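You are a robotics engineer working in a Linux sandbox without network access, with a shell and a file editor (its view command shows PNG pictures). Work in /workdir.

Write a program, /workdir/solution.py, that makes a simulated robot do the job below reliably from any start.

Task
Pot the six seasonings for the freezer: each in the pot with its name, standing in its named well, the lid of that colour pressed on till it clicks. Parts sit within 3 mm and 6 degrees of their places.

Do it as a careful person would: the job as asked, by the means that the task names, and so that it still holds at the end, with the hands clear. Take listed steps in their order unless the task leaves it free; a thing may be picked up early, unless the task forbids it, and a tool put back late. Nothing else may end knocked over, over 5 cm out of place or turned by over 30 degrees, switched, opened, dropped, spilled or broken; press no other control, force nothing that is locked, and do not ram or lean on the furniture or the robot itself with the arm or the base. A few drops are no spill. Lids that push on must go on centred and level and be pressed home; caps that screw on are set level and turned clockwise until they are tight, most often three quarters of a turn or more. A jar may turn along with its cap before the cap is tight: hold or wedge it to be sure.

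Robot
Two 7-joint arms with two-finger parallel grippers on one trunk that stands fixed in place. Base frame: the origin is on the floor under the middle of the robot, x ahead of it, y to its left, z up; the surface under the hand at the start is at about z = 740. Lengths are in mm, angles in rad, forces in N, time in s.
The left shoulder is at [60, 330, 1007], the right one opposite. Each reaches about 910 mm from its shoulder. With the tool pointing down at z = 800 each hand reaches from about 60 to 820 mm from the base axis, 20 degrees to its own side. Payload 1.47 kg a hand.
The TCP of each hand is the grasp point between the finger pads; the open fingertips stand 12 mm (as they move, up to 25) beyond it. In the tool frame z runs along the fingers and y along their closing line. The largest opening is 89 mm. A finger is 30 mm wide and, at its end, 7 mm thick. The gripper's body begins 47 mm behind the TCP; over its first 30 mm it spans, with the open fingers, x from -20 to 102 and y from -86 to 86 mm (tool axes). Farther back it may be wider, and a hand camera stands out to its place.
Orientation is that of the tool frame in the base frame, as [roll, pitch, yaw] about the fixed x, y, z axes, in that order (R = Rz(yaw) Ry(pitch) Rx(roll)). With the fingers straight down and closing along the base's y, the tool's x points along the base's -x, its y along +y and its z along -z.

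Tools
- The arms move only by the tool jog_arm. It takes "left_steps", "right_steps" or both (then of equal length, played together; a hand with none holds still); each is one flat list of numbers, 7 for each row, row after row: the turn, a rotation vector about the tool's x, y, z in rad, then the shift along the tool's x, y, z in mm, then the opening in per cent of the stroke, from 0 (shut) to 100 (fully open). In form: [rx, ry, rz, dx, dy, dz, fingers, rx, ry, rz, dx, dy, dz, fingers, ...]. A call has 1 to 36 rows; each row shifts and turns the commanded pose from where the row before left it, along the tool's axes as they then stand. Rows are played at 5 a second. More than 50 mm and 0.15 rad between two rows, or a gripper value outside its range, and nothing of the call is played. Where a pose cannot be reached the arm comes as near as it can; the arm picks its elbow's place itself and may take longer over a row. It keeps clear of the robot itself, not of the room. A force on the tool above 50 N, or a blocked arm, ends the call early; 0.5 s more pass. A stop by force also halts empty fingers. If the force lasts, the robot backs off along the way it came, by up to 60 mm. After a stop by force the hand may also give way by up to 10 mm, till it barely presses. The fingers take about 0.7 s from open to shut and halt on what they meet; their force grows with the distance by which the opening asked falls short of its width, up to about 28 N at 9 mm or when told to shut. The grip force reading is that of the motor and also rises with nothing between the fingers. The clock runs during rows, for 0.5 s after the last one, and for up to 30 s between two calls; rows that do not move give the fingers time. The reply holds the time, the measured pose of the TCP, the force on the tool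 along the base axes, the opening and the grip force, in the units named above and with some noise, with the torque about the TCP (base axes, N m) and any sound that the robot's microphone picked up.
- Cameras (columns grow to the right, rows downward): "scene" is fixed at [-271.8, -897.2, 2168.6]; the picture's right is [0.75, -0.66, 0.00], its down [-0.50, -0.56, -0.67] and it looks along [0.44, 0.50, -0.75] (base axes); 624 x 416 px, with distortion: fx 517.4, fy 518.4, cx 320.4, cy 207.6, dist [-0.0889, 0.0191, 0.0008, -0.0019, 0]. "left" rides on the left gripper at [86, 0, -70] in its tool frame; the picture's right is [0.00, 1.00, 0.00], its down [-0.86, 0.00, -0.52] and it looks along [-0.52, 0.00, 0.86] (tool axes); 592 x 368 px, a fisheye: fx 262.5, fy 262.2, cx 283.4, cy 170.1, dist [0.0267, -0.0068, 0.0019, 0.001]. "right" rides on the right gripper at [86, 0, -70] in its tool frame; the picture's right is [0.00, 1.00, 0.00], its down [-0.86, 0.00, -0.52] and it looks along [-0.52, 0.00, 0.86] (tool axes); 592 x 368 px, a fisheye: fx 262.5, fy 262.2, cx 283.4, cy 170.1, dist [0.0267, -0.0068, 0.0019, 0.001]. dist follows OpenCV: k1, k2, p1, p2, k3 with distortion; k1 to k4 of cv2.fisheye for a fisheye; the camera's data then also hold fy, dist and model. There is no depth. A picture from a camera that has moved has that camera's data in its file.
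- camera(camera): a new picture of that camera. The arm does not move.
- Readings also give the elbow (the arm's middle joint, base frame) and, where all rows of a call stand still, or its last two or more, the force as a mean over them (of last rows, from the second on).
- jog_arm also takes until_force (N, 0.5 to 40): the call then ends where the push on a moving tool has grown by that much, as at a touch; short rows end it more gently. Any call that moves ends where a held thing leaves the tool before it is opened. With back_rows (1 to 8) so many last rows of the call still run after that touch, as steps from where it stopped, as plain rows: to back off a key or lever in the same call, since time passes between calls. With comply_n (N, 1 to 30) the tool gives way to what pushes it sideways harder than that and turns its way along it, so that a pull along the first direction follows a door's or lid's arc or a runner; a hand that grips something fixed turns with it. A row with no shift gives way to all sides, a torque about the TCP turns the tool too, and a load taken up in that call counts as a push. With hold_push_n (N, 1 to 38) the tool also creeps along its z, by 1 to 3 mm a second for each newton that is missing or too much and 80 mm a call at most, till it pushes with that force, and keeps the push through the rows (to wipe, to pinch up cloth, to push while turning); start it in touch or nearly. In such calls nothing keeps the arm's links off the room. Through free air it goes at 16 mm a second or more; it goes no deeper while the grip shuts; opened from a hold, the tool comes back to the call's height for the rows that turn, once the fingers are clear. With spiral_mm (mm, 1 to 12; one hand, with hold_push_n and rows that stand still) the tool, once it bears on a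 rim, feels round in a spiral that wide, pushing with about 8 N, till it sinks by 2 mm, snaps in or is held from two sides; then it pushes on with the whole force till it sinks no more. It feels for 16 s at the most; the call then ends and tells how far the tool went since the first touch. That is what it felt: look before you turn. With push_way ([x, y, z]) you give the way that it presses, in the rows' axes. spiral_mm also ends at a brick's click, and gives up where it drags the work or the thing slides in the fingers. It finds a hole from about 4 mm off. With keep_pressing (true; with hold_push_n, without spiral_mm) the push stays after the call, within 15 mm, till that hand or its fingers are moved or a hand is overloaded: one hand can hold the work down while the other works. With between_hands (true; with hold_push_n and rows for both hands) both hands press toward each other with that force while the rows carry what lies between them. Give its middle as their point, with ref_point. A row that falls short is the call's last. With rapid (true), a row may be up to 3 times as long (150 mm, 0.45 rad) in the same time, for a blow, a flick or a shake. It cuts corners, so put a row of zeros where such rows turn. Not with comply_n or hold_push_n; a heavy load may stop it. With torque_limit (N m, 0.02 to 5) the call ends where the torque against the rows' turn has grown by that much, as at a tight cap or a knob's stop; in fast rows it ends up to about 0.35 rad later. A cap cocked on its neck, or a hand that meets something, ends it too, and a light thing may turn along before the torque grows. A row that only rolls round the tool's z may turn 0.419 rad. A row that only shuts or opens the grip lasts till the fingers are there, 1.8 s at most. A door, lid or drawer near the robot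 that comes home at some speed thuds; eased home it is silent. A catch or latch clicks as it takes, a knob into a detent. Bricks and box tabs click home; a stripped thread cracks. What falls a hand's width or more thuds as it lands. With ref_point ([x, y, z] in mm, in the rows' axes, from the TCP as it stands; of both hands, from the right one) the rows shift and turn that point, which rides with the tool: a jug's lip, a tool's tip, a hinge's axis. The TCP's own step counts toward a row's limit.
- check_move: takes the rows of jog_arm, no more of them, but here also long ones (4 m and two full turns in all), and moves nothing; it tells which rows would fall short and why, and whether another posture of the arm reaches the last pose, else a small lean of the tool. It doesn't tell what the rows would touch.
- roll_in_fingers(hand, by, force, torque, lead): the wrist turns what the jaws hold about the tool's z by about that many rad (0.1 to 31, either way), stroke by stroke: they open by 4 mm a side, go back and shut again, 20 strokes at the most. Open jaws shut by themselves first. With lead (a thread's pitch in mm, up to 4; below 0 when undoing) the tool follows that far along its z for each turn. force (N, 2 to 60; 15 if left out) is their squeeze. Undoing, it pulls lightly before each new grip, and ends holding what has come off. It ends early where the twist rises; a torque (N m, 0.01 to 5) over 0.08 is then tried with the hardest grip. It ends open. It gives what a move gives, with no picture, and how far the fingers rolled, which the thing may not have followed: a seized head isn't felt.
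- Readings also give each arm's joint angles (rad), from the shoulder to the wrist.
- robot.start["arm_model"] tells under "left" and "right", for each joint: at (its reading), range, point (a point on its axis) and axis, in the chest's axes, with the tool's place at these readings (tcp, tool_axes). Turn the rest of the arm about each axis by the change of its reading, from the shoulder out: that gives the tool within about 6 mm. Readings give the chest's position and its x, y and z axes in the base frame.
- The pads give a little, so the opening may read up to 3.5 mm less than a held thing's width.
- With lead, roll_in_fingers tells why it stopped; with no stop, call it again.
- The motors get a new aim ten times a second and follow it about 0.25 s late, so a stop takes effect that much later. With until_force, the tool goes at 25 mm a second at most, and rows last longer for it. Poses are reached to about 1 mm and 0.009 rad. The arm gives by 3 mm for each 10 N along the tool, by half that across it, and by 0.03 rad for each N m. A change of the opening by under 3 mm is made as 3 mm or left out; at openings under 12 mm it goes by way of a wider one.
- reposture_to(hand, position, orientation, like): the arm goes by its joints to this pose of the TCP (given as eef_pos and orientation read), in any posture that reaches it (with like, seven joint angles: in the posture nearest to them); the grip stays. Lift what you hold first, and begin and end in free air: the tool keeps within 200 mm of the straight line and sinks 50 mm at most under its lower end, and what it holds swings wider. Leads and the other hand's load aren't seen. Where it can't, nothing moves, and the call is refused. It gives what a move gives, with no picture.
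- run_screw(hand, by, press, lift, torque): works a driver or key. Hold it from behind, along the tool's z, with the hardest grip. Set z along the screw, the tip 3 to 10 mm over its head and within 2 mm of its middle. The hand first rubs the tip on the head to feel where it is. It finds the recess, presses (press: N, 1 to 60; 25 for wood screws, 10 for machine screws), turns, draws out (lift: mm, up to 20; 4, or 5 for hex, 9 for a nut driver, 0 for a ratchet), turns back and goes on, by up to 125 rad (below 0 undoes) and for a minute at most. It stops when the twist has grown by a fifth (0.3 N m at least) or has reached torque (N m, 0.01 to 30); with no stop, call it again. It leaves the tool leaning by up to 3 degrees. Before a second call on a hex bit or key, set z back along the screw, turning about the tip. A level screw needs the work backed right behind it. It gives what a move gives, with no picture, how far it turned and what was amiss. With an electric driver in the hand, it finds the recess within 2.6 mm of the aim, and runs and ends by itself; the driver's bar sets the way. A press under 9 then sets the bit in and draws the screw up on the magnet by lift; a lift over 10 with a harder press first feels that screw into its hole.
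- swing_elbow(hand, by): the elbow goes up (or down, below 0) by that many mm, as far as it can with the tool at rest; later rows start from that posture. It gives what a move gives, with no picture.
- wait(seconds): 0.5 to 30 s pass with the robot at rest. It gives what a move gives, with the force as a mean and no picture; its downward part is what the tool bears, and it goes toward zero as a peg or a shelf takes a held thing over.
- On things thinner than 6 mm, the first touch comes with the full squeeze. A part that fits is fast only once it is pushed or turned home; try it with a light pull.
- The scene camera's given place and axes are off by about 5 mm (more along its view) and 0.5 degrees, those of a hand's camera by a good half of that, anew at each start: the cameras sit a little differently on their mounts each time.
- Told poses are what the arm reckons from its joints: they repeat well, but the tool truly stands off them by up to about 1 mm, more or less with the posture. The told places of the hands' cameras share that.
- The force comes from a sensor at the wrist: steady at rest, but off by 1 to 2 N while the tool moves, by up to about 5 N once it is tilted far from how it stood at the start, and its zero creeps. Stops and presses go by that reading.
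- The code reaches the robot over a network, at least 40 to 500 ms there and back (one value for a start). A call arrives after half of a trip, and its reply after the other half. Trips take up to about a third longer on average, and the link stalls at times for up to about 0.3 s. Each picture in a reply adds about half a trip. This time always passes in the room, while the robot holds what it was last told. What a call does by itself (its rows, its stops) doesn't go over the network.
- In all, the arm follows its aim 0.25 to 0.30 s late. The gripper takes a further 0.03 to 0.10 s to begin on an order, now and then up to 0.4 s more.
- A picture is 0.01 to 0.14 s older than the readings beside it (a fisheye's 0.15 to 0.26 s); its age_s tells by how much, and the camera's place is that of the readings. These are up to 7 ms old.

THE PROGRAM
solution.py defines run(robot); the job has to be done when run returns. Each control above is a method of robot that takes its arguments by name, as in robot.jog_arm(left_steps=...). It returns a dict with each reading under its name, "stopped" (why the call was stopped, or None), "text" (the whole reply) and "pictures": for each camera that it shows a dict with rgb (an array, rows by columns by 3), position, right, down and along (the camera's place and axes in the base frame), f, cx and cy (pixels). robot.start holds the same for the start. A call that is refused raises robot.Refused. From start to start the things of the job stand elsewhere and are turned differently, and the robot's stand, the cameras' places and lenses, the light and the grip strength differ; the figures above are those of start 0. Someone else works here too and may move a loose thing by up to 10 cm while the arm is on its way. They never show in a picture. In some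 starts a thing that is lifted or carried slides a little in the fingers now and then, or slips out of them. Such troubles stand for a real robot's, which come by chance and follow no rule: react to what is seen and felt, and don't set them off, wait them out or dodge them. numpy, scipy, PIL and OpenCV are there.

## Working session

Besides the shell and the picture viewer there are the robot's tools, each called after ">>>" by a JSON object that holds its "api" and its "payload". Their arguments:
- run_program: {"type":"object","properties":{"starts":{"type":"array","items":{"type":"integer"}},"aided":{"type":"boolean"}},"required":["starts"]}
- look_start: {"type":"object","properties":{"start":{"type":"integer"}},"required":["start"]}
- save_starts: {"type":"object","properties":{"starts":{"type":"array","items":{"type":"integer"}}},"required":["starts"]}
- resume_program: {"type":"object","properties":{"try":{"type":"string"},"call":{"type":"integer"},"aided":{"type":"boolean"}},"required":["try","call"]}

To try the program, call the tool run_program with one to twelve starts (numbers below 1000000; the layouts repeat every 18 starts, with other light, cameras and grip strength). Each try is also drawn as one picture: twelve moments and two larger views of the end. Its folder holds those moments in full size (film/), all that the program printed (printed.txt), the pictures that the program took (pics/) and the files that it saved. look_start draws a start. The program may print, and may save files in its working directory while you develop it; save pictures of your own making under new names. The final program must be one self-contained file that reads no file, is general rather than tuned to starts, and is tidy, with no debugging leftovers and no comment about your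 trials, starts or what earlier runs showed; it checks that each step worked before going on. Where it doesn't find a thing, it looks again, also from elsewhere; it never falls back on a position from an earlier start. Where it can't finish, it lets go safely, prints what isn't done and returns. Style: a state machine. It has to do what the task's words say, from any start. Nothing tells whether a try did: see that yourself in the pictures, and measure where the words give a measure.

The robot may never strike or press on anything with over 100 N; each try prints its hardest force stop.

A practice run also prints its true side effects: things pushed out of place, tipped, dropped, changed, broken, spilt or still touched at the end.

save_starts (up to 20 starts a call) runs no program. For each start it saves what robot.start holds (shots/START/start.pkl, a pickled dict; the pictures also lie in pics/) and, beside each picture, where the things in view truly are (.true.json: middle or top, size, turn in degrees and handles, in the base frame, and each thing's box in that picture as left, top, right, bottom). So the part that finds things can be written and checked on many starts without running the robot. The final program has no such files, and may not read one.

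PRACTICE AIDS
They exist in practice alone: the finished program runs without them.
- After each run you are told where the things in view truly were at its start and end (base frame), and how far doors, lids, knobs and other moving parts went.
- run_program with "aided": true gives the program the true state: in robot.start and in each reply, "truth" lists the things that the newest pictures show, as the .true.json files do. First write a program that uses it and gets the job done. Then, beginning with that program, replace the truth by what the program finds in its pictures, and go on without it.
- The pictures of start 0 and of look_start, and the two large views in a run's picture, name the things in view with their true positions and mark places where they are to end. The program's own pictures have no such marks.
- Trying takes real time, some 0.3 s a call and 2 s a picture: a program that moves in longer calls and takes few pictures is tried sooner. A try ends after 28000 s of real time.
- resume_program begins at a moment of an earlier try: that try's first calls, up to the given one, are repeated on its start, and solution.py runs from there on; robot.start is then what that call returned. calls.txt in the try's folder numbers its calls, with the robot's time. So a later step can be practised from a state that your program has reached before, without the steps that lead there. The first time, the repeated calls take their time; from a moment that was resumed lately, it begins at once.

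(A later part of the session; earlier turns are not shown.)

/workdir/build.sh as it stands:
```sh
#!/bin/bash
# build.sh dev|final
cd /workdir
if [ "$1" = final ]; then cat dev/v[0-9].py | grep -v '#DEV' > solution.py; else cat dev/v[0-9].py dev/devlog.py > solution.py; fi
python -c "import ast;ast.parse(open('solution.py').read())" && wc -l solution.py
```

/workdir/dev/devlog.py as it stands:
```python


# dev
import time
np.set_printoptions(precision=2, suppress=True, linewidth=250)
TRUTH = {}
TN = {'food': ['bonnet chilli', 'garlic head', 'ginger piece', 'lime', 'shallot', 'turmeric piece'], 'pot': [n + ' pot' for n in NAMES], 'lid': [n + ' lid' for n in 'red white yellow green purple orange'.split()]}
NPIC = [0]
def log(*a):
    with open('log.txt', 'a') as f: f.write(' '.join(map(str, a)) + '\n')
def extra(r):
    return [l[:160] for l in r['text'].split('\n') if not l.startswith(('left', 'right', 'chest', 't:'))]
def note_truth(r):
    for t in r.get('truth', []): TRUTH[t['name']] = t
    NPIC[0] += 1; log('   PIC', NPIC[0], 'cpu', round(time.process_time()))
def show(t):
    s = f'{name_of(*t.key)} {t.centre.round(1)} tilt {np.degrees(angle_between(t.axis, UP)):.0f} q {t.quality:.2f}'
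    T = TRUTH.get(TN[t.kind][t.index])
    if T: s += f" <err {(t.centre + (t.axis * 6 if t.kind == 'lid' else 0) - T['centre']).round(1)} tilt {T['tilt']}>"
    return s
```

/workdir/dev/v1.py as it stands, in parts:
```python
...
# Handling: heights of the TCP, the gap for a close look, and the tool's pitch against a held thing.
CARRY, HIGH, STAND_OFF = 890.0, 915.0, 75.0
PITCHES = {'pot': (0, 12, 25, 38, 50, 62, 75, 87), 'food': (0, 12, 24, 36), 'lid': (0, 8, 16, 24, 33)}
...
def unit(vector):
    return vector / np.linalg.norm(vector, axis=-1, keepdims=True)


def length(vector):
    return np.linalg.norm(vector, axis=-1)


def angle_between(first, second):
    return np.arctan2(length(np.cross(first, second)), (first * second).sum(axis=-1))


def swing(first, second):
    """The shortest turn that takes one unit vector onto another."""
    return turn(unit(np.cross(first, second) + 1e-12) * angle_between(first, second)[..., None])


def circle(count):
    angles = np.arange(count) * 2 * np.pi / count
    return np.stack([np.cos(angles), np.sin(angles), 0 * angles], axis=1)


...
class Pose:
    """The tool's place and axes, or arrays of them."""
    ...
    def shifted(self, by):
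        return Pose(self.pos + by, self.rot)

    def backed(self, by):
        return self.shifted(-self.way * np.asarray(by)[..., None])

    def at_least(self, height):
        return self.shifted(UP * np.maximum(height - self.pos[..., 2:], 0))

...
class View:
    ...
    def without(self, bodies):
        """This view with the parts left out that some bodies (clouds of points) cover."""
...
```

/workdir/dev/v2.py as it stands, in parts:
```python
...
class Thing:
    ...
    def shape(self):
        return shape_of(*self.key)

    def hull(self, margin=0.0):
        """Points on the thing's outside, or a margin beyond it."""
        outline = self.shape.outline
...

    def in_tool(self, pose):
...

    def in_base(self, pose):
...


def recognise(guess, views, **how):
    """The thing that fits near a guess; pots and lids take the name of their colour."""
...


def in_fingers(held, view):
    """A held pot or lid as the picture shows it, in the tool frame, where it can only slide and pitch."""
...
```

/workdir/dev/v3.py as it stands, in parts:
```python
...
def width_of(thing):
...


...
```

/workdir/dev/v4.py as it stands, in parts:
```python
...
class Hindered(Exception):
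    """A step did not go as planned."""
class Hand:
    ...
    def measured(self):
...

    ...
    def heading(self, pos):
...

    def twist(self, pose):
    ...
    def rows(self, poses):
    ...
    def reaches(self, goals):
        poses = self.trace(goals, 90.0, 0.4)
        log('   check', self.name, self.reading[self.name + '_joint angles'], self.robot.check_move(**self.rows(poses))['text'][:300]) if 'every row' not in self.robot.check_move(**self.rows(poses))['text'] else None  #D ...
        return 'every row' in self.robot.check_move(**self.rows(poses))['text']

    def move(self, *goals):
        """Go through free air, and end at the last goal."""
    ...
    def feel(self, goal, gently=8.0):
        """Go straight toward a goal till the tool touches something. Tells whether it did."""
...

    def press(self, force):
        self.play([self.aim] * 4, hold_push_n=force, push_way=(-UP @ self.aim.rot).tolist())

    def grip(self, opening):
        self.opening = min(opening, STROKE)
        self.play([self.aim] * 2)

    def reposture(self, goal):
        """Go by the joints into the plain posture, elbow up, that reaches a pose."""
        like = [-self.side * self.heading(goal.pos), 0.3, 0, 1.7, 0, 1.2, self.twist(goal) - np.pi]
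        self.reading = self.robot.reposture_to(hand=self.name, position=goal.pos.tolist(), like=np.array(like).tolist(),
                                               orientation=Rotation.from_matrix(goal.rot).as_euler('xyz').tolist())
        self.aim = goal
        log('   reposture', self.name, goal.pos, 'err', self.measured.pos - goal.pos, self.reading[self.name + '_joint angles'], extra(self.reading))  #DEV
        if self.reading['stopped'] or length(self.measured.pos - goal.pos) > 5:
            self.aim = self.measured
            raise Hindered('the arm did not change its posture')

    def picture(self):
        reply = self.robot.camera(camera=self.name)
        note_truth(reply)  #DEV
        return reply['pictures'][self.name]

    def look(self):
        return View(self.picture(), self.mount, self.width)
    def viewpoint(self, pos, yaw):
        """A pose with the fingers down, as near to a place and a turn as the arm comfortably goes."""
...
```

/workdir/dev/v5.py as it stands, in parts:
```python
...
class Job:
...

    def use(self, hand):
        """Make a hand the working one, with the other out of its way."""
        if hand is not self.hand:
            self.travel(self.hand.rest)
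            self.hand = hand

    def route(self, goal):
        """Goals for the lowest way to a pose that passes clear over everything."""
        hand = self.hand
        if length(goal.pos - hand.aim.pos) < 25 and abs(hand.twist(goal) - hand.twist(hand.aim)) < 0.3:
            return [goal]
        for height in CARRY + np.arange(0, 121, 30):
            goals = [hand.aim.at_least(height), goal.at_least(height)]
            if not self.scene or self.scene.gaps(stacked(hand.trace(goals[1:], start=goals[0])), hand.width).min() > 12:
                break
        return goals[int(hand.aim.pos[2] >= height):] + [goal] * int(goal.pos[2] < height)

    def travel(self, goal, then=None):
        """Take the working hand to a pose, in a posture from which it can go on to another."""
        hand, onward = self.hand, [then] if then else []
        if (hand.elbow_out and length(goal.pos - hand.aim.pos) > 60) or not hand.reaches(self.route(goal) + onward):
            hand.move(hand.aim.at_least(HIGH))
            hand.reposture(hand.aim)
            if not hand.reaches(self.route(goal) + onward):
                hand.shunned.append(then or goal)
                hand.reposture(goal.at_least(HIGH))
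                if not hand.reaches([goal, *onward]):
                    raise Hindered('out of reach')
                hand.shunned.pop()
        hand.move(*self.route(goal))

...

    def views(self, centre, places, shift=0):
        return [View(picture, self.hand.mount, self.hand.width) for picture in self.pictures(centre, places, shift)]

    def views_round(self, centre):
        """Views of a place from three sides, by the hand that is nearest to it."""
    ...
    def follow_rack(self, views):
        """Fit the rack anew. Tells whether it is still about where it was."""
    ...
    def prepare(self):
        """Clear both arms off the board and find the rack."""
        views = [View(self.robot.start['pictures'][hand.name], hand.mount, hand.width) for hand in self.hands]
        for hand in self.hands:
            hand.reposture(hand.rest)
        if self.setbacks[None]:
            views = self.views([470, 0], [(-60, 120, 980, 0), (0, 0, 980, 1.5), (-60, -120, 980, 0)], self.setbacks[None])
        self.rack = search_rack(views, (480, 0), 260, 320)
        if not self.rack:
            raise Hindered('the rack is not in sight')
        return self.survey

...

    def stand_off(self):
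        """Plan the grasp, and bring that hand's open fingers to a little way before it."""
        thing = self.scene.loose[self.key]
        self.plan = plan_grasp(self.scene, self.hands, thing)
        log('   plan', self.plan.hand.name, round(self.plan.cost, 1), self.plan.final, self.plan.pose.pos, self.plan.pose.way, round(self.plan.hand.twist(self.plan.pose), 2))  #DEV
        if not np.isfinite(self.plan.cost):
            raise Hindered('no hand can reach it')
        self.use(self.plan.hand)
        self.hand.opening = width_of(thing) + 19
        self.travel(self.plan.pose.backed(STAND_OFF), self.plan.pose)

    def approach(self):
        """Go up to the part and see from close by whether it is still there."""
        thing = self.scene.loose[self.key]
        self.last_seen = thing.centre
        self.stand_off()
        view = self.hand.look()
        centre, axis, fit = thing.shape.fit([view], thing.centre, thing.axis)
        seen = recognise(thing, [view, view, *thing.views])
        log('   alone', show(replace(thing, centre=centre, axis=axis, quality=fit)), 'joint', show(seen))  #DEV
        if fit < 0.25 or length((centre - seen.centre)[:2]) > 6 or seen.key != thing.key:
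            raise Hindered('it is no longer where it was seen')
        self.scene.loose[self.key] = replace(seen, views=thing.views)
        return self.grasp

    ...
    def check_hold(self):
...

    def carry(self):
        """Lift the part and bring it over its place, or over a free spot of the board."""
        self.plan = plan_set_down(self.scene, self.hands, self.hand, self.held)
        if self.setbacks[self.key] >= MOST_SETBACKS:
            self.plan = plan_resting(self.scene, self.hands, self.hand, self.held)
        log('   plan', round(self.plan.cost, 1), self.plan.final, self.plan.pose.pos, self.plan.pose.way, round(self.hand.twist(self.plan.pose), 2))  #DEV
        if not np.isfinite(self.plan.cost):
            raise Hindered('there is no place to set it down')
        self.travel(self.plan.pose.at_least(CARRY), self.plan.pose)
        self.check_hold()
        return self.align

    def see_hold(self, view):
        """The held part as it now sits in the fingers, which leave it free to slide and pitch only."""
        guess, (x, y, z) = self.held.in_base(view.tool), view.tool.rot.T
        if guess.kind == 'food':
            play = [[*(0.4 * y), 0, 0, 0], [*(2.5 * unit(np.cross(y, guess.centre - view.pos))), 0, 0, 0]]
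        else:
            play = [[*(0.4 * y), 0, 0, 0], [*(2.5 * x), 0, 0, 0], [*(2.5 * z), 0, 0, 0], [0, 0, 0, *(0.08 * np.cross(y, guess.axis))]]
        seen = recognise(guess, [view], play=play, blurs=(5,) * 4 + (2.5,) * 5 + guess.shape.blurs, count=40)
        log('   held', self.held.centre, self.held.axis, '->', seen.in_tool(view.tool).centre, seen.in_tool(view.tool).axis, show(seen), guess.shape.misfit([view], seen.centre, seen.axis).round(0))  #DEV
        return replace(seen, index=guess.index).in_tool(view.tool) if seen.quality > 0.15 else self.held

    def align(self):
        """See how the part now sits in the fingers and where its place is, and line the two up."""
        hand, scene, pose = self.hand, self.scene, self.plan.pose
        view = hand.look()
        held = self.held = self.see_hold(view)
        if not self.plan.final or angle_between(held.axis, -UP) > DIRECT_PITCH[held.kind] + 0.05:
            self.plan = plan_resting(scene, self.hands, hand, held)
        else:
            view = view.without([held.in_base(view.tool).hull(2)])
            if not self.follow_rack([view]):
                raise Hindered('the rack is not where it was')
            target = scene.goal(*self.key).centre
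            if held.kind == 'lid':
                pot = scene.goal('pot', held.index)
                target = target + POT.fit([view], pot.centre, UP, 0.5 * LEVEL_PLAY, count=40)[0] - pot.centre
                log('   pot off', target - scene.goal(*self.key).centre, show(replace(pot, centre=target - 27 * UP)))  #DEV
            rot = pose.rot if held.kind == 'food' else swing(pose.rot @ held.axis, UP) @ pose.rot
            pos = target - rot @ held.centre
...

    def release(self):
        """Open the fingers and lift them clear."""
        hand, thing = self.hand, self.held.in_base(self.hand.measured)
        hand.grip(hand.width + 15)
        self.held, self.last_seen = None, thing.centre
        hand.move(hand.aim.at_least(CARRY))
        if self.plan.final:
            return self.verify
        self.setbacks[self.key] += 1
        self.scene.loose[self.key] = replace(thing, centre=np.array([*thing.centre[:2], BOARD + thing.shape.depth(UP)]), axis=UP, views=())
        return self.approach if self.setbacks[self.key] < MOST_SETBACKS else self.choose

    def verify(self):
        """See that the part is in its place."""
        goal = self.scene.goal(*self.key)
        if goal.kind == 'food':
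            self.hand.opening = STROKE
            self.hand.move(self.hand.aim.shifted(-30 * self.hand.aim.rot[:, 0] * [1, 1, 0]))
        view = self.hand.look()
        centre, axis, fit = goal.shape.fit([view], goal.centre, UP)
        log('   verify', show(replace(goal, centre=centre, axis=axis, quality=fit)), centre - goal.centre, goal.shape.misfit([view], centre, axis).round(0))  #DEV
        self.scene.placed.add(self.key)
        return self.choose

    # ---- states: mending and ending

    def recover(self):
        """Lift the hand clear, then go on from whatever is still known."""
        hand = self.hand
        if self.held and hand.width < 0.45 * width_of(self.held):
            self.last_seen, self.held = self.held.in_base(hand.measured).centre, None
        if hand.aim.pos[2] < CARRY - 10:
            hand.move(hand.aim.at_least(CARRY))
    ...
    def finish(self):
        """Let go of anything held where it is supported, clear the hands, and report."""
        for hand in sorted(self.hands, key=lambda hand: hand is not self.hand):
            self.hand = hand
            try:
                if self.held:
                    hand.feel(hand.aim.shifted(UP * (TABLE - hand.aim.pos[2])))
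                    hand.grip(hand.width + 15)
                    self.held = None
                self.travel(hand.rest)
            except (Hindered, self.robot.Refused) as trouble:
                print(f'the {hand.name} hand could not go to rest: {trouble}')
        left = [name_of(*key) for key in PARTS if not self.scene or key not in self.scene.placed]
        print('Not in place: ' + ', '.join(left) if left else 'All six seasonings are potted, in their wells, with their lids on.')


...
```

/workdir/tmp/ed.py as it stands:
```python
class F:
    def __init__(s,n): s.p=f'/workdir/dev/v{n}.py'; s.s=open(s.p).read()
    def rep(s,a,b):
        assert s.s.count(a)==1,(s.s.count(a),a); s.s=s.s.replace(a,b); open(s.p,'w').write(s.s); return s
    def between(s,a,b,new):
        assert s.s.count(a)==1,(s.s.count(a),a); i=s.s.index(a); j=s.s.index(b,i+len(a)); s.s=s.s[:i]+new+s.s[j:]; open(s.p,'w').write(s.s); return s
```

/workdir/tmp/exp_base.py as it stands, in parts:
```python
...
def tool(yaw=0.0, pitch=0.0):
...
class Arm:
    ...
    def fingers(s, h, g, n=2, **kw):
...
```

View /workdir/tmp/a.png

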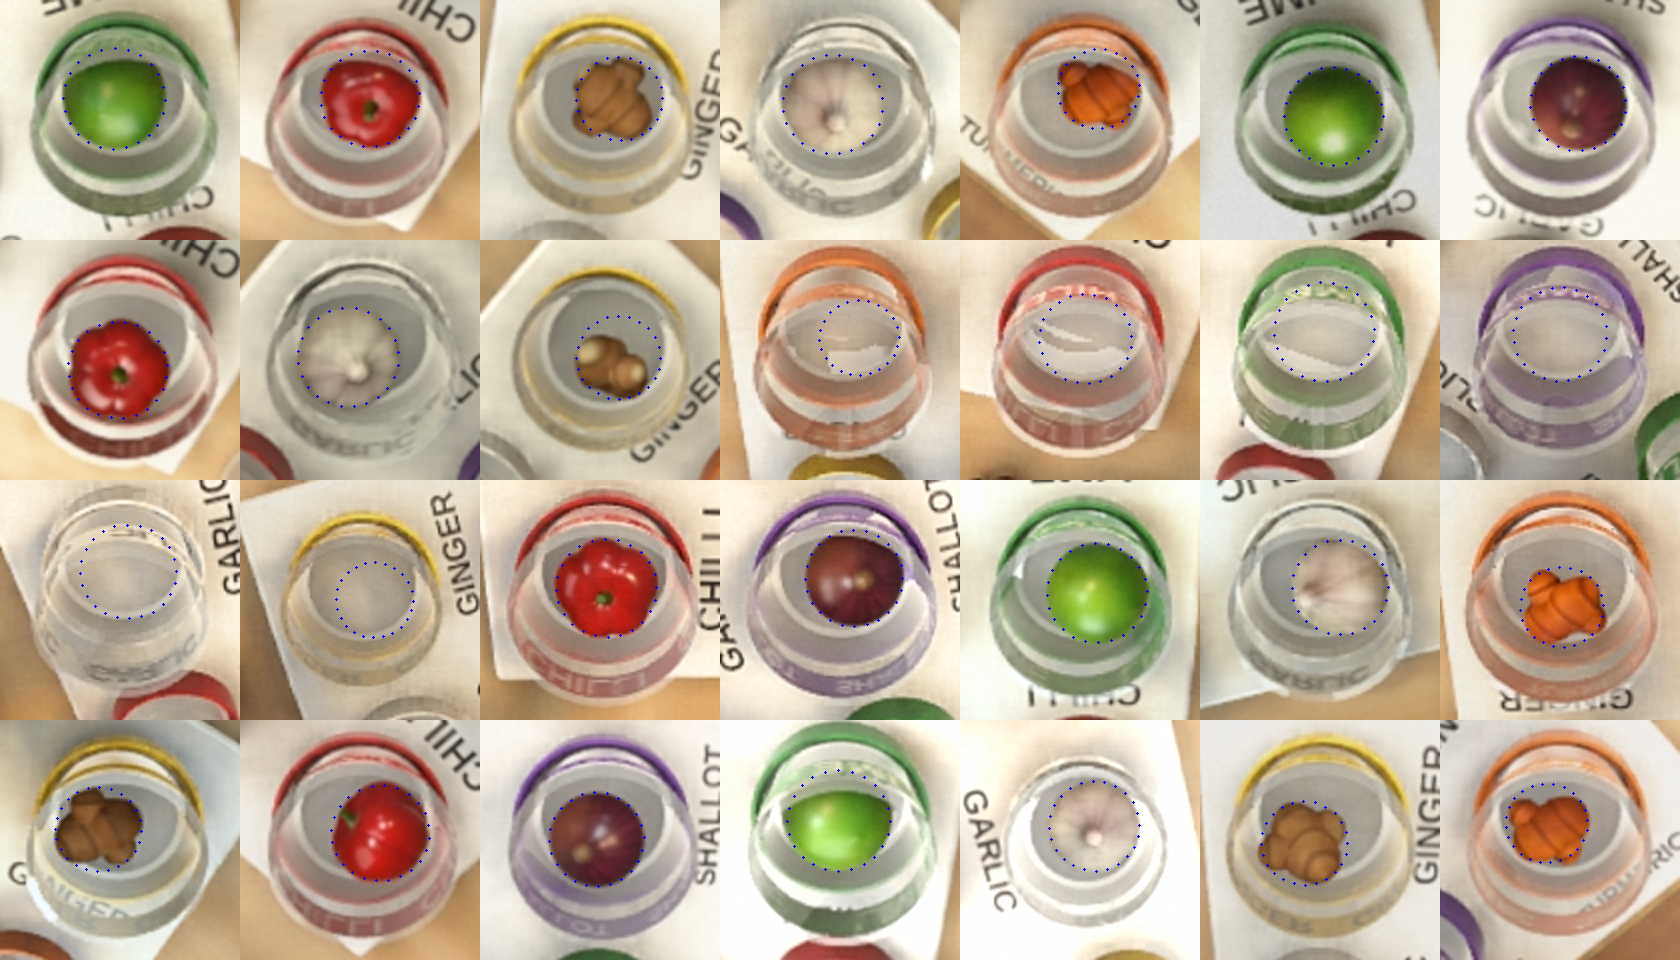

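```bash
cd /workdir/tmp && python - <<'E'
from ed import F
F(1).rep("CARRY, HIGH, STAND_OFF = 890.0, 915.0, 75.0","CARRY, HIGH, STAND_OFF = 890.0, 930.0, 75.0")
f=F(4)
f.between("    def press(self, force):","    def grip(",'''    def press(self, force, spiral):
        """Press straight down, feeling round in a spiral for the way in."""
        self.play([self.aim] * 4, hold_push_n=force, spiral_mm=spiral, push_way=(-UP @ self.aim.rot).tolist())

''')
f.between("    def reposture(self, goal):","    def picture(",'''    def reposture(self, goal):
        """Go by the joints into the plain posture, elbow up, that reaches a pose. Tells whether there is a way."""
        like = [-self.side * self.heading(goal.pos), 0.3, 0, 1.7, 0, 1.2, self.twist(goal) - np.pi]
        try:
            self.reading = self.robot.reposture_to(hand=self.name, position=goal.pos.tolist(), like=np.array(like).tolist(),
                                                   orientation=Rotation.from_matrix(goal.rot).as_euler('xyz').tolist())
        except self.robot.Refused:
            log('   reposture refused', self.name, goal.pos)  #DEV
            return False
        self.aim = goal
        log('   reposture', self.name, goal.pos, 'err', self.measured.pos - goal.pos, self.reading[self.name + '_joint angles'], extra(self.reading))  #DEV
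        if self.reading['stopped'] or length(self.measured.pos - goal.pos) > 5:
            self.aim = self.measured
            raise Hindered('the arm did not change its posture')
        return True

''')
f.rep('''        log('   check', self.name, self.reading[self.name + '_joint angles'], self.robot.check_move(**self.rows(poses))['text'][:300]) if 'every row' not in self.robot.check_move(**self.rows(poses))['text'] else None  #DEV
        return 'every row' in self.robot.check_move(**self.rows(poses))['text']
''','''        verdict = self.robot.check_move(**self.rows(poses))['text']
        log('   check', self.name, self.reading[self.name + '_joint angles'], verdict[:300]) if 'every row' not in verdict else None  #DEV
        return 'every row' in verdict
''')
f=F(5)
f.between("    def use(self, hand):","    def route(",'''    def use(self, hand):
        """Make a hand the working one, with the other out of its way."""
        if hand is not self.hand and not self.travel(self.hand.rest):
            raise Hindered('the other hand cannot get out of the way')
        self.hand = hand

''')
f.between("    def travel(self, goal, then=None):","    def views(self",'''    def travel(self, goal, *onward):
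        """Take the working hand to a pose from which it can go on to others. Tells whether it could."""
        hand = self.hand
        if (hand.elbow_out and length(goal.pos - hand.aim.pos) > 60) or not hand.reaches([*self.route(goal), *onward]):
            hand.move(hand.aim.at_least(HIGH))
            hand.reposture(hand.aim)
            if not hand.reaches([*self.route(goal), *onward]):
                if not (hand.reposture(goal.at_least(HIGH)) and hand.reaches([goal, *onward])):
                    return False
        hand.move(*self.route(goal))
        return True

    def go_for(self, planner, *given):
        """Make a plan and bring its hand to a little way before its pose; plan again if it can't get there."""
        for _ in range(8):
            plan = self.plan = planner(self.scene, self.hands, *given)
            log('   plan', plan.hand.name, round(plan.cost, 1), plan.final, plan.pose.pos, plan.pose.way, round(plan.hand.twist(plan.pose), 2))  #DEV
            if not np.isfinite(plan.cost):
                break
            self.use(plan.hand)
            if not self.held:
                plan.hand.opening = width_of(self.scene.loose[self.key]) + 19
            if self.travel(plan.pose.at_least(CARRY) if self.held else plan.pose.backed(STAND_OFF), plan.pose):
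                return
            plan.hand.shunned.append(plan.pose)
        raise Hindered('out of reach')

    def pictures(self, centre, places, shift=0):
        """Pictures from places (ahead, outward, height, turn) round a centre; the shift varies them."""
        hand, pictures = self.hand, []
        for ahead, outward, height, yaw in places:
            pos = np.array([centre[0] + ahead, centre[1] + hand.side * outward, height]) + 25 * circle(3)[shift % 3] * (shift > 0)
            if self.travel(hand.viewpoint(pos, yaw + 0.5 * (shift % 3))):
                pictures.append(hand.picture())
        return pictures

''')
f.rep('''        for hand in self.hands:
            hand.reposture(hand.rest)
''','''        for self.hand in self.hands:
            if not (self.hand.reposture(self.hand.rest) or self.travel(self.hand.rest)):
                raise Hindered('an arm cannot get out of the way')
''')
f.between("    def stand_off(self):","    def approach(self):","")
f.rep('''        self.stand_off()
        view = self.hand.look()''','''        self.go_for(plan_grasp, thing)
        view = self.hand.look()''')
f.rep('''        self.stand_off()
        hand, thing, pose''','''        self.go_for(plan_grasp, self.scene.loose[self.key])
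        hand, thing, pose''')
f.between("    def carry(self):","    def release(self):",'''    def carry(self):
        """Lift the part and bring it over its place, or over a free spot of the board."""
        self.go_for(plan_set_down if self.setbacks[self.key] < MOST_SETBACKS else plan_resting, self.hand, self.held)
        self.check_hold()
        return self.align

    def see_hold(self, view):
        """Note how the part now sits in the fingers. Tells whether it has slid or turned there."""
        held = self.held
        if held.kind == 'food':
            guess, y = held.in_base(view.tool), view.tool.rot[:, 1]
            play = [[*(0.4 * y), 0, 0, 0], [*(2.5 * unit(np.cross(y, guess.centre - view.pos))), 0, 0, 0]]
            seen = recognise(guess, [view], play=play, blurs=(5,) * 4 + (2.5,) * 5 + guess.shape.blurs, count=40).in_tool(view.tool)
            log('   held', held.centre, held.axis, '->', seen.centre, seen.axis, show(seen.in_base(view.tool)))  #DEV
            self.held = seen if seen.quality > 0.15 else held
            return False
        seen = in_fingers(held, view)
        slid = length(seen.centre - held.centre) > 3.5 or angle_between(seen.axis, held.axis) > 0.07
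        log('   held', held.centre, held.axis, '->', seen.centre, seen.axis, show(seen.in_base(view.tool)), 'SLID' * bool(slid))  #DEV
        self.held = seen if slid else replace(held, centre=np.where([0, 1, 0], seen.centre, held.centre))
        return slid

    def align(self):
        """See how the part now sits in the fingers and where its place is, and line the two up."""
        hand, scene, pose = self.hand, self.scene, self.plan.pose
        view = hand.look()
        slid, held = self.see_hold(view), self.held
        if not self.plan.final or slid and (held.kind == 'pot' or angle_between(held.axis, -UP) > DIRECT_PITCH['lid']):
            self.go_for(plan_resting, hand, held)
            return self.lower
        view = view.without([held.in_base(view.tool).hull(2)])
        if not self.follow_rack([view]):
            raise Hindered('the rack is not where it was')
        target = scene.goal(*self.key).centre
        if held.kind == 'lid':
            pot = scene.goal('pot', held.index)
            target = target + POT.fit([view], pot.centre, UP, 0.5 * LEVEL_PLAY, count=40)[0] - pot.centre
            log('   pot off', target - scene.goal(*self.key).centre, show(replace(pot, centre=target - 27 * UP)))  #DEV
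        rot = pose.rot if held.kind == 'food' else swing(pose.rot @ held.axis, UP) @ pose.rot
        pos = target - rot @ held.centre
        self.plan.pose = Pose(np.array([*pos[:2], pose.pos[2]]) if held.kind == 'food' else pos, rot)
        hand.move(self.plan.pose.at_least(CARRY - 5))
        return self.lower

    @property
    def short_of_seat(self):
        log('   high', round(self.hand.aim.pos[2] - self.plan.pose.pos[2], 1))  #DEV
        return self.hand.aim.pos[2] - self.plan.pose.pos[2] > 4.5

    def lower(self):
        """Lower the part till it bears on something; a seasoning is held just over its pot's rim."""
        hand, pose, kind = self.hand, self.plan.pose, self.held.kind
        hand.clicked = False
        if kind == 'food' and self.plan.final:
            if hand.feel(pose, 5) and self.short_of_seat:
                raise Hindered('it came down on an edge')
        elif not (hand.feel(pose.shifted(-7 * UP), 16) or hand.feel(pose.shifted(-40 * UP), 1)):
            raise Hindered('it found nothing to stand on')
        self.check_hold()
        return {'pot': self.seat, 'food': self.release, 'lid': self.press}[kind] if self.plan.final else self.release

    def seat(self):
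        """Ease in a pot that has caught on the edge of its well."""
        if self.short_of_seat:
            self.hand.press(10, 4)
        if self.short_of_seat:
            raise Hindered('it came down on an edge')
        return self.release

    def press(self):
        """Press the lid down till it clicks."""
        for force, spiral in ((30, 2), (38, 4)):
            self.hand.press(force, spiral)
            if self.hand.clicked:
                return self.release
        raise Hindered('the lid did not click')

''')
f.between("    def verify(self):","    # ---- states: mending",'''    def in_place(self, key, views):
        """Whether the pictures show a part in its place."""
        goal = self.scene.goal(*key)
        centre, axis, fit = goal.shape.fit(views, goal.centre, UP)
        misfit = goal.shape.misfit(views, centre, axis)
        log('   verify', show(replace(goal, centre=centre, axis=axis, quality=fit)), centre - goal.centre, misfit.round(0))  #DEV
        if goal.kind == 'food':
            return fit - 0.025 * misfit[0] > 0.1 and length(centre - goal.centre) < 15
        return fit > 0.35 and length(centre - goal.centre) < 5 and angle_between(axis, UP) < 0.12

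    def verify(self):
        """See that the part is in its place; a seasoning is seen from over its pot."""
        hand = self.hand
        if self.key[0] == 'food':
            hand.opening = STROKE
            self.travel(hand.aim.shifted(-70 * hand.aim.rot[:, 0] * [1, 1, 0]))
        if not (self.in_place(self.key, [hand.look()]) or self.in_place(self.key, self.views_round(self.last_seen))):
            raise Hindered('it is not in its place')
        self.scene.placed.add(self.key)
        return self.choose

''')
f.rep('''                self.travel(hand.rest)
            except''','''                self.travel(hand.rest)
            except''')
E
cd /workdir && ./build.sh dev
```

```text
1354 solution.py
```

>>> {"api": "run_program", "payload": {"starts": [0,1,2,3,5,6,7,8], "aided": true}}

```text
start 0: the program ran to its end; ended at 753 s after 391 calls; force stops 0; side effects: none; picture: runs/015_start0/film.png
truly, at the start (base frame, mm): cold rack middle [486.0, 43.0, 768.0], turned -88.0 degrees; chilli pot middle [651.0, 393.0, 777.0], turned 115.0 degrees; garlic head middle [693.0, -41.0, 769.0], turned -105.0 degrees; ginger pot middle [434.0, 461.0, 777.0], turned 81.0 degrees; garlic pot middle [527.0, 488.0, 773.0], turned 81.0 degrees; ginger piece middle [650.0, 120.0, 761.0], turned -37.0 degrees; lime pot middle [382.0, 273.0, 777.0], turned -155.0 degrees; shallot pot middle [529.0, 242.0, 777.0], turned 22.0 degrees; bonnet chilli middle [693.0, 255.0, 766.0], turned 27.0 degrees; shallot middle [651.0, 197.0, 768.0], turned 11.0 degrees; turmeric pot middle [466.0, 335.0, 777.0], turned 173.0 degrees; turmeric piece middle [528.0, -232.0, 760.0], turned 125.0 degrees; lime middle [660.0, -184.0, 769.0], turned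 -12.0 degrees; red lid middle [528.0, -335.0, 766.0], turned -146.0 degrees; yellow lid middle [379.0, -285.0, 764.0], turned 170.0 degrees; green lid middle [637.0, -373.0, 766.0], turned 158.0 degrees
truly, at the end (base frame, mm): cold rack middle [487.0, 43.0, 768.0], turned -88.0 degrees; chilli pot middle [535.0, 133.0, 793.0], turned 82.0 degrees; ginger pot middle [541.0, -43.0, 793.0], turned 23.0 degrees; garlic pot middle [538.0, 46.0, 793.0], turned 26.0 degrees; lime pot middle [441.0, 130.0, 793.0], turned -137.0 degrees; shallot pot middle [445.0, 42.0, 793.0], turned 5.0 degrees; bonnet chilli middle [533.0, 127.0, 786.0], turned 6.0 degrees; shallot middle [439.0, 46.0, 788.0], turned -13.0 degrees; turmeric pot middle [447.0, -45.0, 793.0], turned 154.0 degrees; lime middle [447.0, 129.0, 789.0], turned 34.0 degrees; red lid middle [535.0, 133.0, 826.0], turned -102.0 degrees; yellow lid middle [541.0, -43.0, 826.0], turned -160.0 degrees; green lid middle [441.0, 130.0, 826.0], turned -138.0 degrees; white lid middle [538.0, 46.0, 826.0], turned -124.0 degrees; purple lid middle [445.0, 42.0, 826.0], turned 61.0 degrees; orange lid middle [447.0, -45.0, 826.0], turned -32.0 degrees
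lime lid: the lid did not click
shallot lid: the lid did not click
All six seasonings are potted, in their wells, with their lids on.

start 1: the program ran to its end; ended at 1198 s after 484 calls; force stops 0; side effects: none; picture: runs/015_start1/film.png
truly, at the start (base frame, mm): cold rack middle [492.0, -78.0, 768.0], turned -88.0 degrees; chilli pot middle [570.0, 140.0, 777.0], turned 153.0 degrees; garlic head middle [755.0, -22.0, 752.0], turned 34.0 degrees; ginger pot middle [511.0, 221.0, 777.0], turned -88.0 degrees; garlic pot middle [369.0, 331.0, 777.0], turned -30.0 degrees; ginger piece middle [655.0, -3.0, 761.0], turned -39.0 degrees; lime pot middle [440.0, 149.0, 777.0], turned -178.0 degrees; shallot pot middle [586.0, 306.0, 777.0], turned -165.0 degrees; bonnet chilli middle [372.0, 232.0, 766.0], turned -64.0 degrees; shallot middle [657.0, 76.0, 768.0], turned 11.0 degrees; turmeric pot middle [505.0, 346.0, 777.0], turned -104.0 degrees; turmeric piece middle [707.0, -74.0, 760.0], turned -5.0 degrees; lime middle [667.0, -305.0, 769.0], turned -12.0 degrees; red lid middle [490.0, -534.0, 757.0], turned 87.0 degrees; yellow lid middle [572.0, -306.0, 766.0], turned 62.0 degrees; green lid middle [379.0, -388.0, 761.0], turned 123.0 degrees
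truly, at the end (base frame, mm): cold rack middle [492.0, -78.0, 768.0], turned -88.0 degrees; chilli pot middle [540.0, 11.0, 793.0], turned -162.0 degrees; garlic head middle [549.0, -81.0, 784.0], turned 35.0 degrees; ginger pot middle [547.0, -165.0, 793.0], turned -6.0 degrees; garlic pot middle [544.0, -76.0, 793.0], turned -65.0 degrees; ginger piece middle [547.0, -164.0, 781.0], turned -19.0 degrees; lime pot middle [446.0, 8.0, 793.0], turned -175.0 degrees; shallot pot middle [449.0, -79.0, 793.0], turned 179.0 degrees; bonnet chilli middle [543.0, 16.0, 786.0], turned -10.0 degrees; shallot middle [448.0, -74.0, 788.0], turned 5.0 degrees; turmeric pot middle [453.0, -167.0, 793.0], turned -140.0 degrees; turmeric piece middle [448.0, -173.0, 780.0], turned 61.0 degrees; lime middle [443.0, 5.0, 789.0], turned 38.0 degrees; red lid middle [540.0, 11.0, 826.0], turned 144.0 degrees; yellow lid middle [547.0, -165.0, 826.0], turned 91.0 degrees; green lid middle [446.0, 8.0, 826.0], turned 171.0 degrees
turmeric: the fingers did not shut on it
turmeric lid: the lid did not click
ginger lid: the lid did not click
ginger lid: the lid did not click
chilli lid: the lid did not click
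chilli lid: the lid did not click
chilli lid: the lid did not click
chilli lid: the lid did not click
chilli lid: the lid did not click
lime lid: the lid did not click
shallot lid: the lid did not click
All six seasonings are potted, in their wells, with their lids on.

start 2: the program ran to its end; ended at 1007 s after 444 calls; force stops 0; side effects: none; picture: runs/015_start2/film.png
truly, at the start (base frame, mm): cold rack middle [468.0, -47.0, 768.0], turned 97.0 degrees; chilli pot middle [491.0, 410.0, 773.0], turned -77.0 degrees; garlic head middle [585.0, -371.0, 769.0], turned -31.0 degrees; ginger pot middle [650.0, 342.0, 777.0], turned -147.0 degrees; garlic pot middle [376.0, 270.0, 773.0], turned -12.0 degrees; ginger piece middle [660.0, 32.0, 761.0], turned -42.0 degrees; lime pot middle [401.0, 155.0, 777.0], turned 162.0 degrees; shallot pot middle [490.0, 289.0, 777.0], turned -129.0 degrees; bonnet chilli middle [591.0, 147.0, 766.0], turned -27.0 degrees; shallot middle [666.0, 111.0, 768.0], turned 8.0 degrees; turmeric pot middle [572.0, 259.0, 777.0], turned -93.0 degrees; turmeric piece middle [720.0, -284.0, 751.0], turned -57.0 degrees; lime middle [655.0, -270.0, 769.0], turned -15.0 degrees; red lid middle [556.0, -455.0, 766.0], turned 7.0 degrees; yellow lid middle [372.0, -247.0, 764.0], turned -95.0 degrees; green lid middle [467.0, -416.0, 766.0], turned 121.0 degrees
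truly, at the end (base frame, mm): cold rack middle [469.0, -48.0, 768.0], turned 97.0 degrees; chilli pot middle [429.0, -141.0, 793.0], turned -115.0 degrees; ginger pot middle [406.0, 34.0, 793.0], turned 175.0 degrees; garlic pot middle [417.0, -55.0, 793.0], turned -17.0 degrees; lime pot middle [522.0, -130.0, 793.0], turned 135.0 degrees; shallot pot middle [510.0, -42.0, 793.0], turned -107.0 degrees; bonnet chilli middle [424.0, -145.0, 786.0], turned -36.0 degrees; shallot middle [507.0, -40.0, 788.0], turned 13.0 degrees; turmeric pot middle [500.0, 44.0, 793.0], turned -97.0 degrees; turmeric piece middle [491.0, 44.0, 780.0], turned -37.0 degrees; lime middle [519.0, -132.0, 789.0], turned -5.0 degrees; red lid middle [429.0, -141.0, 826.0], turned 60.0 degrees; yellow lid middle [406.0, 34.0, 826.0], turned -77.0 degrees; green lid middle [522.0, -130.0, 826.0], turned 151.0 degrees; white lid middle [417.0, -55.0, 826.0], turned -105.0 degrees; purple lid middle [510.0, -42.0, 826.0], turned 90.0 degrees
lime pot: the fingers did not shut on it
chilli lid: the lid did not click
garlic lid: the lid did not click
shallot lid: the lid did not click
All six seasonings are potted, in their wells, with their lids on.

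start 3: the program ran to its end; ended at 1091 s after 450 calls; force stops 0; side effects: none; picture: runs/015_start3/film.png
truly, at the start (base frame, mm): cold rack middle [403.0, 29.0, 768.0], turned -86.0 degrees; chilli pot middle [396.0, 326.0, 777.0], turned 4.0 degrees; garlic head middle [364.0, -241.0, 769.0], turned 97.0 degrees; ginger pot middle [489.0, 330.0, 777.0], turned -16.0 degrees; garlic pot middle [456.0, 450.0, 777.0], turned -99.0 degrees; ginger piece middle [565.0, 111.0, 761.0], turned -35.0 degrees; lime pot middle [316.0, 404.0, 777.0], turned -176.0 degrees; shallot pot middle [617.0, 349.0, 773.0], turned 169.0 degrees; bonnet chilli middle [580.0, 28.0, 766.0], turned -147.0 degrees; shallot middle [563.0, 188.0, 768.0], turned 13.0 degrees; turmeric pot middle [261.0, 215.0, 772.0], turned 95.0 degrees; turmeric piece middle [514.0, -254.0, 760.0], turned 127.0 degrees; lime middle [583.0, -193.0, 769.0], turned -10.0 degrees; red lid middle [527.0, -349.0, 766.0], turned 25.0 degrees; yellow lid middle [322.0, -160.0, 766.0], turned 6.0 degrees; green lid middle [397.0, -427.0, 757.0], turned -114.0 degrees
truly, at the end (base frame, mm): cold rack middle [403.0, 29.0, 768.0], turned -87.0 degrees; chilli pot middle [450.0, 121.0, 793.0], turned 13.0 degrees; garlic head middle [456.0, 35.0, 789.0], turned 132.0 degrees; ginger pot middle [460.0, -56.0, 793.0], turned -39.0 degrees; garlic pot middle [456.0, 32.0, 793.0], turned -111.0 degrees; lime pot middle [356.0, 115.0, 793.0], turned 138.0 degrees; shallot pot middle [362.0, 27.0, 793.0], turned 152.0 degrees; bonnet chilli middle [449.0, 121.0, 786.0], turned -118.0 degrees; shallot middle [359.0, 32.0, 788.0], turned 3.0 degrees; turmeric pot middle [367.0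, -62.0, 793.0], turned 84.0 degrees; turmeric piece middle [362.0, -59.0, 780.0], turned -170.0 degrees; lime middle [351.0, 116.0, 789.0], turned 62.0 degrees; yellow lid middle [460.0, -56.0, 826.0], turned 18.0 degrees; white lid middle [456.0, 32.0, 826.0], turned -79.0 degrees; purple lid middle [362.0, 27.0, 826.0], turned -45.0 degrees; orange lid middle [367.0, -62.0, 826.0], turned -164.0 degrees
chilli pot: the fingers did not shut on it
garlic lid: the lid did not click
ginger lid: the lid did not click
chilli lid: the lid did not click
shallot lid: the lid did not click
lime lid: the lid did not click
All six seasonings are potted, in their wells, with their lids on.

start 5: the program ran to its end; ended at 1240 s after 684 calls; force stops 0; side effects: none; picture: runs/015_start5/film.png
truly, at the start (base frame, mm): cold rack middle [494.0, 128.0, 768.0], turned -89.0 degrees; chilli pot middle [562.0, 345.0, 777.0], turned -175.0 degrees; garlic head middle [406.0, -141.0, 769.0], turned -133.0 degrees; ginger pot middle [540.0, 460.0, 777.0], turned 109.0 degrees; garlic pot middle [641.0, 489.0, 777.0], turned 57.0 degrees; ginger piece middle [659.0, 202.0, 761.0], turned -38.0 degrees; lime pot middle [469.0, 310.0, 777.0], turned -96.0 degrees; shallot pot middle [508.0, 554.0, 777.0], turned 85.0 degrees; bonnet chilli middle [767.0, 277.0, 753.0], turned -101.0 degrees; shallot middle [661.0, 280.0, 768.0], turned 10.0 degrees; turmeric pot middle [363.0, 399.0, 772.0], turned 67.0 degrees; turmeric piece middle [724.0, 203.0, 751.0], turned -55.0 degrees; lime middle [665.0, -101.0, 769.0], turned -13.0 degrees; red lid middle [477.0, -194.0, 766.0], turned 175.0 degrees; yellow lid middle [410.0, -54.0, 766.0], turned 1.0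 degrees; green lid middle [582.0, -175.0, 766.0], turned 121.0 degrees
truly, at the end (base frame, mm): cold rack middle [494.0, 128.0, 768.0], turned -89.0 degrees; chilli pot middle [544.0, 217.0, 793.0], turned -104.0 degrees; garlic head middle [540.0, 129.0, 789.0], turned -101.0 degrees; ginger pot middle [548.0, 41.0, 793.0], turned 65.0 degrees; garlic pot middle [546.0, 130.0, 793.0], turned 36.0 degrees; ginger piece middle [542.0, 44.0, 781.0], turned -61.0 degrees; lime pot middle [450.0, 215.0, 793.0], turned -102.0 degrees; shallot pot middle [452.0, 127.0, 793.0], turned 54.0 degrees; bonnet chilli middle [538.0, 218.0, 785.0], turned -31.0 degrees; shallot middle [447.0, 123.0, 788.0], turned -1.0 degrees; turmeric pot middle [454.0, 40.0, 793.0], turned -55.0 degrees; turmeric piece middle [463.0, 39.0, 782.0], turned -179.0 degrees; lime middle [451.0, 210.0, 788.0], turned 24.0 degrees; red lid middle [544.0, 217.0, 826.0], turned -147.0 degrees; yellow lid middle [548.0, 41.0, 826.0], turned 17.0 degrees; green lid middle [450.0, 215.0, 826.0], turned 150.0 degrees
turmeric: it is not in its place
turmeric: not found
turmeric: not found
turmeric: not found
shallot lid: the lid did not click
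chilli lid: the lid did not click
chilli lid: the lid did not click
chilli lid: the lid did not click
chilli lid: the lid did not click
chilli lid: the lid did not click
Not in place: turmeric, shallot lid, turmeric lid

start 6: the program ran to its end; ended at 1021 s after 512 calls; force stops 0; side effects: none; picture: runs/015_start6/film.png
truly, at the start (base frame, mm): cold rack middle [473.0, 50.0, 768.0], turned -90.0 degrees; chilli pot middle [689.0, 355.0, 777.0], turned -71.0 degrees; garlic head middle [524.0, 223.0, 769.0], turned 7.0 degrees; ginger pot middle [550.0, 303.0, 777.0], turned 64.0 degrees; garlic pot middle [594.0, 495.0, 773.0], turned 126.0 degrees; ginger piece middle [639.0, 121.0, 761.0], turned -39.0 degrees; lime pot middle [349.0, 268.0, 773.0], turned 97.0 degrees; shallot pot middle [468.0, 421.0, 777.0], turned -173.0 degrees; bonnet chilli middle [718.0, 206.0, 754.0], turned 112.0 degrees; shallot middle [643.0, 198.0, 768.0], turned 9.0 degrees; turmeric pot middle [349.0, 366.0, 773.0], turned -37.0 degrees; turmeric piece middle [703.0, -13.0, 752.0], turned -107.0 degrees; lime middle [639.0, -183.0, 769.0], turned -14.0 degrees; red lid middle [354.0, -263.0, 763.0], turned 126.0 degrees; yellow lid middle [675.0, -96.0, 766.0], turned -116.0 degrees; green lid middle [641.0, -317.0, 766.0], turned 20.0 degrees
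truly, at the end (base frame, mm): cold rack middle [473.0, 50.0, 768.0], turned -90.0 degrees; chilli pot middle [525.0, 137.0, 793.0], turned -97.0 degrees; ginger pot middle [524.0, -39.0, 793.0], turned 50.0 degrees; garlic pot middle [525.0, 49.0, 793.0], turned 98.0 degrees; ginger piece middle [517.0, -42.0, 781.0], turned -27.0 degrees; lime pot middle [431.0, 138.0, 793.0], turned 82.0 degrees; shallot pot middle [430.0, 49.0, 793.0], turned 152.0 degrees; turmeric pot middle [430.0, -38.0, 793.0], turned -121.0 degrees; turmeric piece middle [430.0, -35.0, 780.0], turned -30.0 degrees; lime middle [434.0, 142.0, 789.0], turned 18.0 degrees; red lid middle [525.0, 137.0, 826.0], turned 175.0 degrees; yellow lid middle [524.0, -39.0, 826.0], turned -101.0 degrees; green lid middle [404.0, -154.0, 766.0], turned 48.0 degrees; white lid middle [525.0, 49.0, 826.0], turned -152.0 degrees; purple lid middle [430.0, 49.0, 826.0], turned -76.0 degrees; orange lid middle [430.0, -38.0, 826.0], turned -2.0 degrees
turmeric lid: the lid did not click
turmeric lid: the lid did not click
turmeric lid: the lid did not click
garlic lid: the lid did not click
Not in place: lime lid

start 7: the program ran to its end; ended at 1146 s after 462 calls; force stops 0; side effects: none; picture: runs/015_start7/film.png
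truly, at the start (base frame, mm): cold rack middle [513.0, -4.0, 768.0], turned -88.0 degrees; chilli pot middle [565.0, 190.0, 777.0], turned -7.0 degrees; garlic head middle [688.0, 18.0, 769.0], turned -91.0 degrees; ginger pot middle [469.0, 199.0, 777.0], turned 125.0 degrees; garlic pot middle [404.0, 421.0, 777.0], turned 143.0 degrees; ginger piece middle [677.0, 74.0, 761.0], turned -36.0 degrees; lime pot middle [343.0, 295.0, 766.0], turned 89.0 degrees; shallot pot middle [564.0, 370.0, 777.0], turned -1.0 degrees; bonnet chilli middle [690.0, 210.0, 766.0], turned 91.0 degrees; shallot middle [677.0, 152.0, 768.0], turned 11.0 degrees; turmeric pot middle [652.0, 370.0, 777.0], turned -125.0 degrees; turmeric piece middle [646.0, -53.0, 760.0], turned -22.0 degrees; lime middle [690.0, -229.0, 769.0], turned -11.0 degrees; red lid middle [456.0, -335.0, 766.0], turned 31.0 degrees; yellow lid middle [422.0, -220.0, 766.0], turned 165.0 degrees; green lid middle [484.0, -457.0, 760.0], turned 65.0 degrees
truly, at the end (base frame, mm): cold rack middle [514.0, -3.0, 768.0], turned -88.0 degrees; chilli pot middle [562.0, 86.0, 793.0], turned 28.0 degrees; garlic head middle [564.0, -1.0, 789.0], turned -66.0 degrees; ginger pot middle [569.0, -90.0, 793.0], turned 115.0 degrees; garlic pot middle [566.0, -1.0, 793.0], turned 118.0 degrees; ginger piece middle [565.0, -85.0, 781.0], turned -64.0 degrees; lime pot middle [468.0, 83.0, 793.0], turned -25.0 degrees; shallot pot middle [471.0, -4.0, 793.0], turned -28.0 degrees; bonnet chilli middle [567.0, 89.0, 786.0], turned 106.0 degrees; shallot middle [469.0, 0.0, 788.0], turned 9.0 degrees; turmeric pot middle [475.0, -94.0, 793.0], turned -168.0 degrees; turmeric piece middle [473.0, -86.0, 780.0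], turned -35.0 degrees; lime middle [466.0, 85.0, 788.0], turned 50.0 degrees; red lid middle [562.0, 86.0, 826.0], turned 81.0 degrees; yellow lid middle [569.0, -90.0, 826.0], turned 164.0 degrees; green lid middle [468.0, 83.0, 826.0], turned 120.0 degrees
lime pot: it is no longer where it was seen
garlic lid: the lid did not click
shallot lid: the lid did not click
lime lid: the lid did not click
lime lid: the lid did not click
lime lid: the lid did not click
chilli lid: the lid did not click
All six seasonings are potted, in their wells, with their lids on.

start 8: the program ran to its end; ended at 1325 s after 611 calls; force stops 0; side effects: none; picture: runs/015_start8/film.png
truly, at the start (base frame, mm): cold rack middle [530.0, 7.0, 768.0], turned -90.0 degrees; chilli pot middle [558.0, 217.0, 777.0], turned -90.0 degrees; garlic head middle [624.0, -391.0, 769.0], turned -93.0 degrees; ginger pot middle [508.0, 299.0, 777.0], turned 50.0 degrees; garlic pot middle [426.0, 417.0, 777.0], turned 102.0 degrees; ginger piece middle [694.0, 77.0, 761.0], turned -40.0 degrees; lime pot middle [440.0, 208.0, 777.0], turned 107.0 degrees; shallot pot middle [553.0, 461.0, 771.0], turned -174.0 degrees; bonnet chilli middle [646.0, 244.0, 766.0], turned -170.0 degrees; shallot middle [699.0, 157.0, 768.0], turned 9.0 degrees; turmeric pot middle [648.0, 375.0, 777.0], turned 117.0 degrees; turmeric piece middle [764.0, -48.0, 748.0], turned 45.0 degrees; lime middle [698.0, -225.0, 769.0], turned -13.0 degrees; red lid middle [480.0, -175.0, 766.0], turned 99.0 degrees; yellow lid middle [718.0, -301.0, 766.0], turned -151.0 degrees; green lid middle [708.0, -143.0, 768.0], turned 113.0 degrees
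truly, at the end (base frame, mm): cold rack middle [530.0, 6.0, 768.0], turned -90.0 degrees; chilli pot middle [581.0, 94.0, 793.0], turned -78.0 degrees; garlic head middle [578.0, 10.0, 789.0], turned -32.0 degrees; ginger pot middle [582.0, -82.0, 793.0], turned 58.0 degrees; garlic pot middle [581.0, 6.0, 793.0], turned 96.0 degrees; ginger piece middle [576.0, -81.0, 780.0], turned 16.0 degrees; lime pot middle [487.0, 93.0, 793.0], turned 132.0 degrees; shallot pot middle [488.0, 5.0, 793.0], turned 150.0 degrees; bonnet chilli middle [576.0, 95.0, 786.0], turned -157.0 degrees; shallot middle [483.0, 7.0, 788.0], turned 10.0 degrees; turmeric pot middle [488.0, -82.0, 793.0], turned 69.0 degrees; turmeric piece middle [484.0, -88.0, 780.0], turned 71.0 degrees; lime middle [482.0, 96.0, 789.0], turned 38.0 degrees; red lid middle [581.0, 94.0, 826.0], turned 135.0 degrees; yellow lid middle [582.0, -82.0, 826.0], turned -131.0 degrees; green lid middle [487.0, 93.0, 826.0], turned 119.0 degrees
garlic pot: it is no longer where it was seen
garlic pot: the fingers met something
ginger: the arm was stopped
ginger: the arm was stopped
garlic lid: the lid did not click
ginger lid: the lid did not click
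ginger lid: the lid did not click
ginger lid: the lid did not click
chilli lid: the lid did not click
lime lid: the lid did not click
lime lid: the lid did not click
lime lid: the lid did not click
shallot lid: the lid did not click
All six seasonings are potted, in their wells, with their lids on.
```

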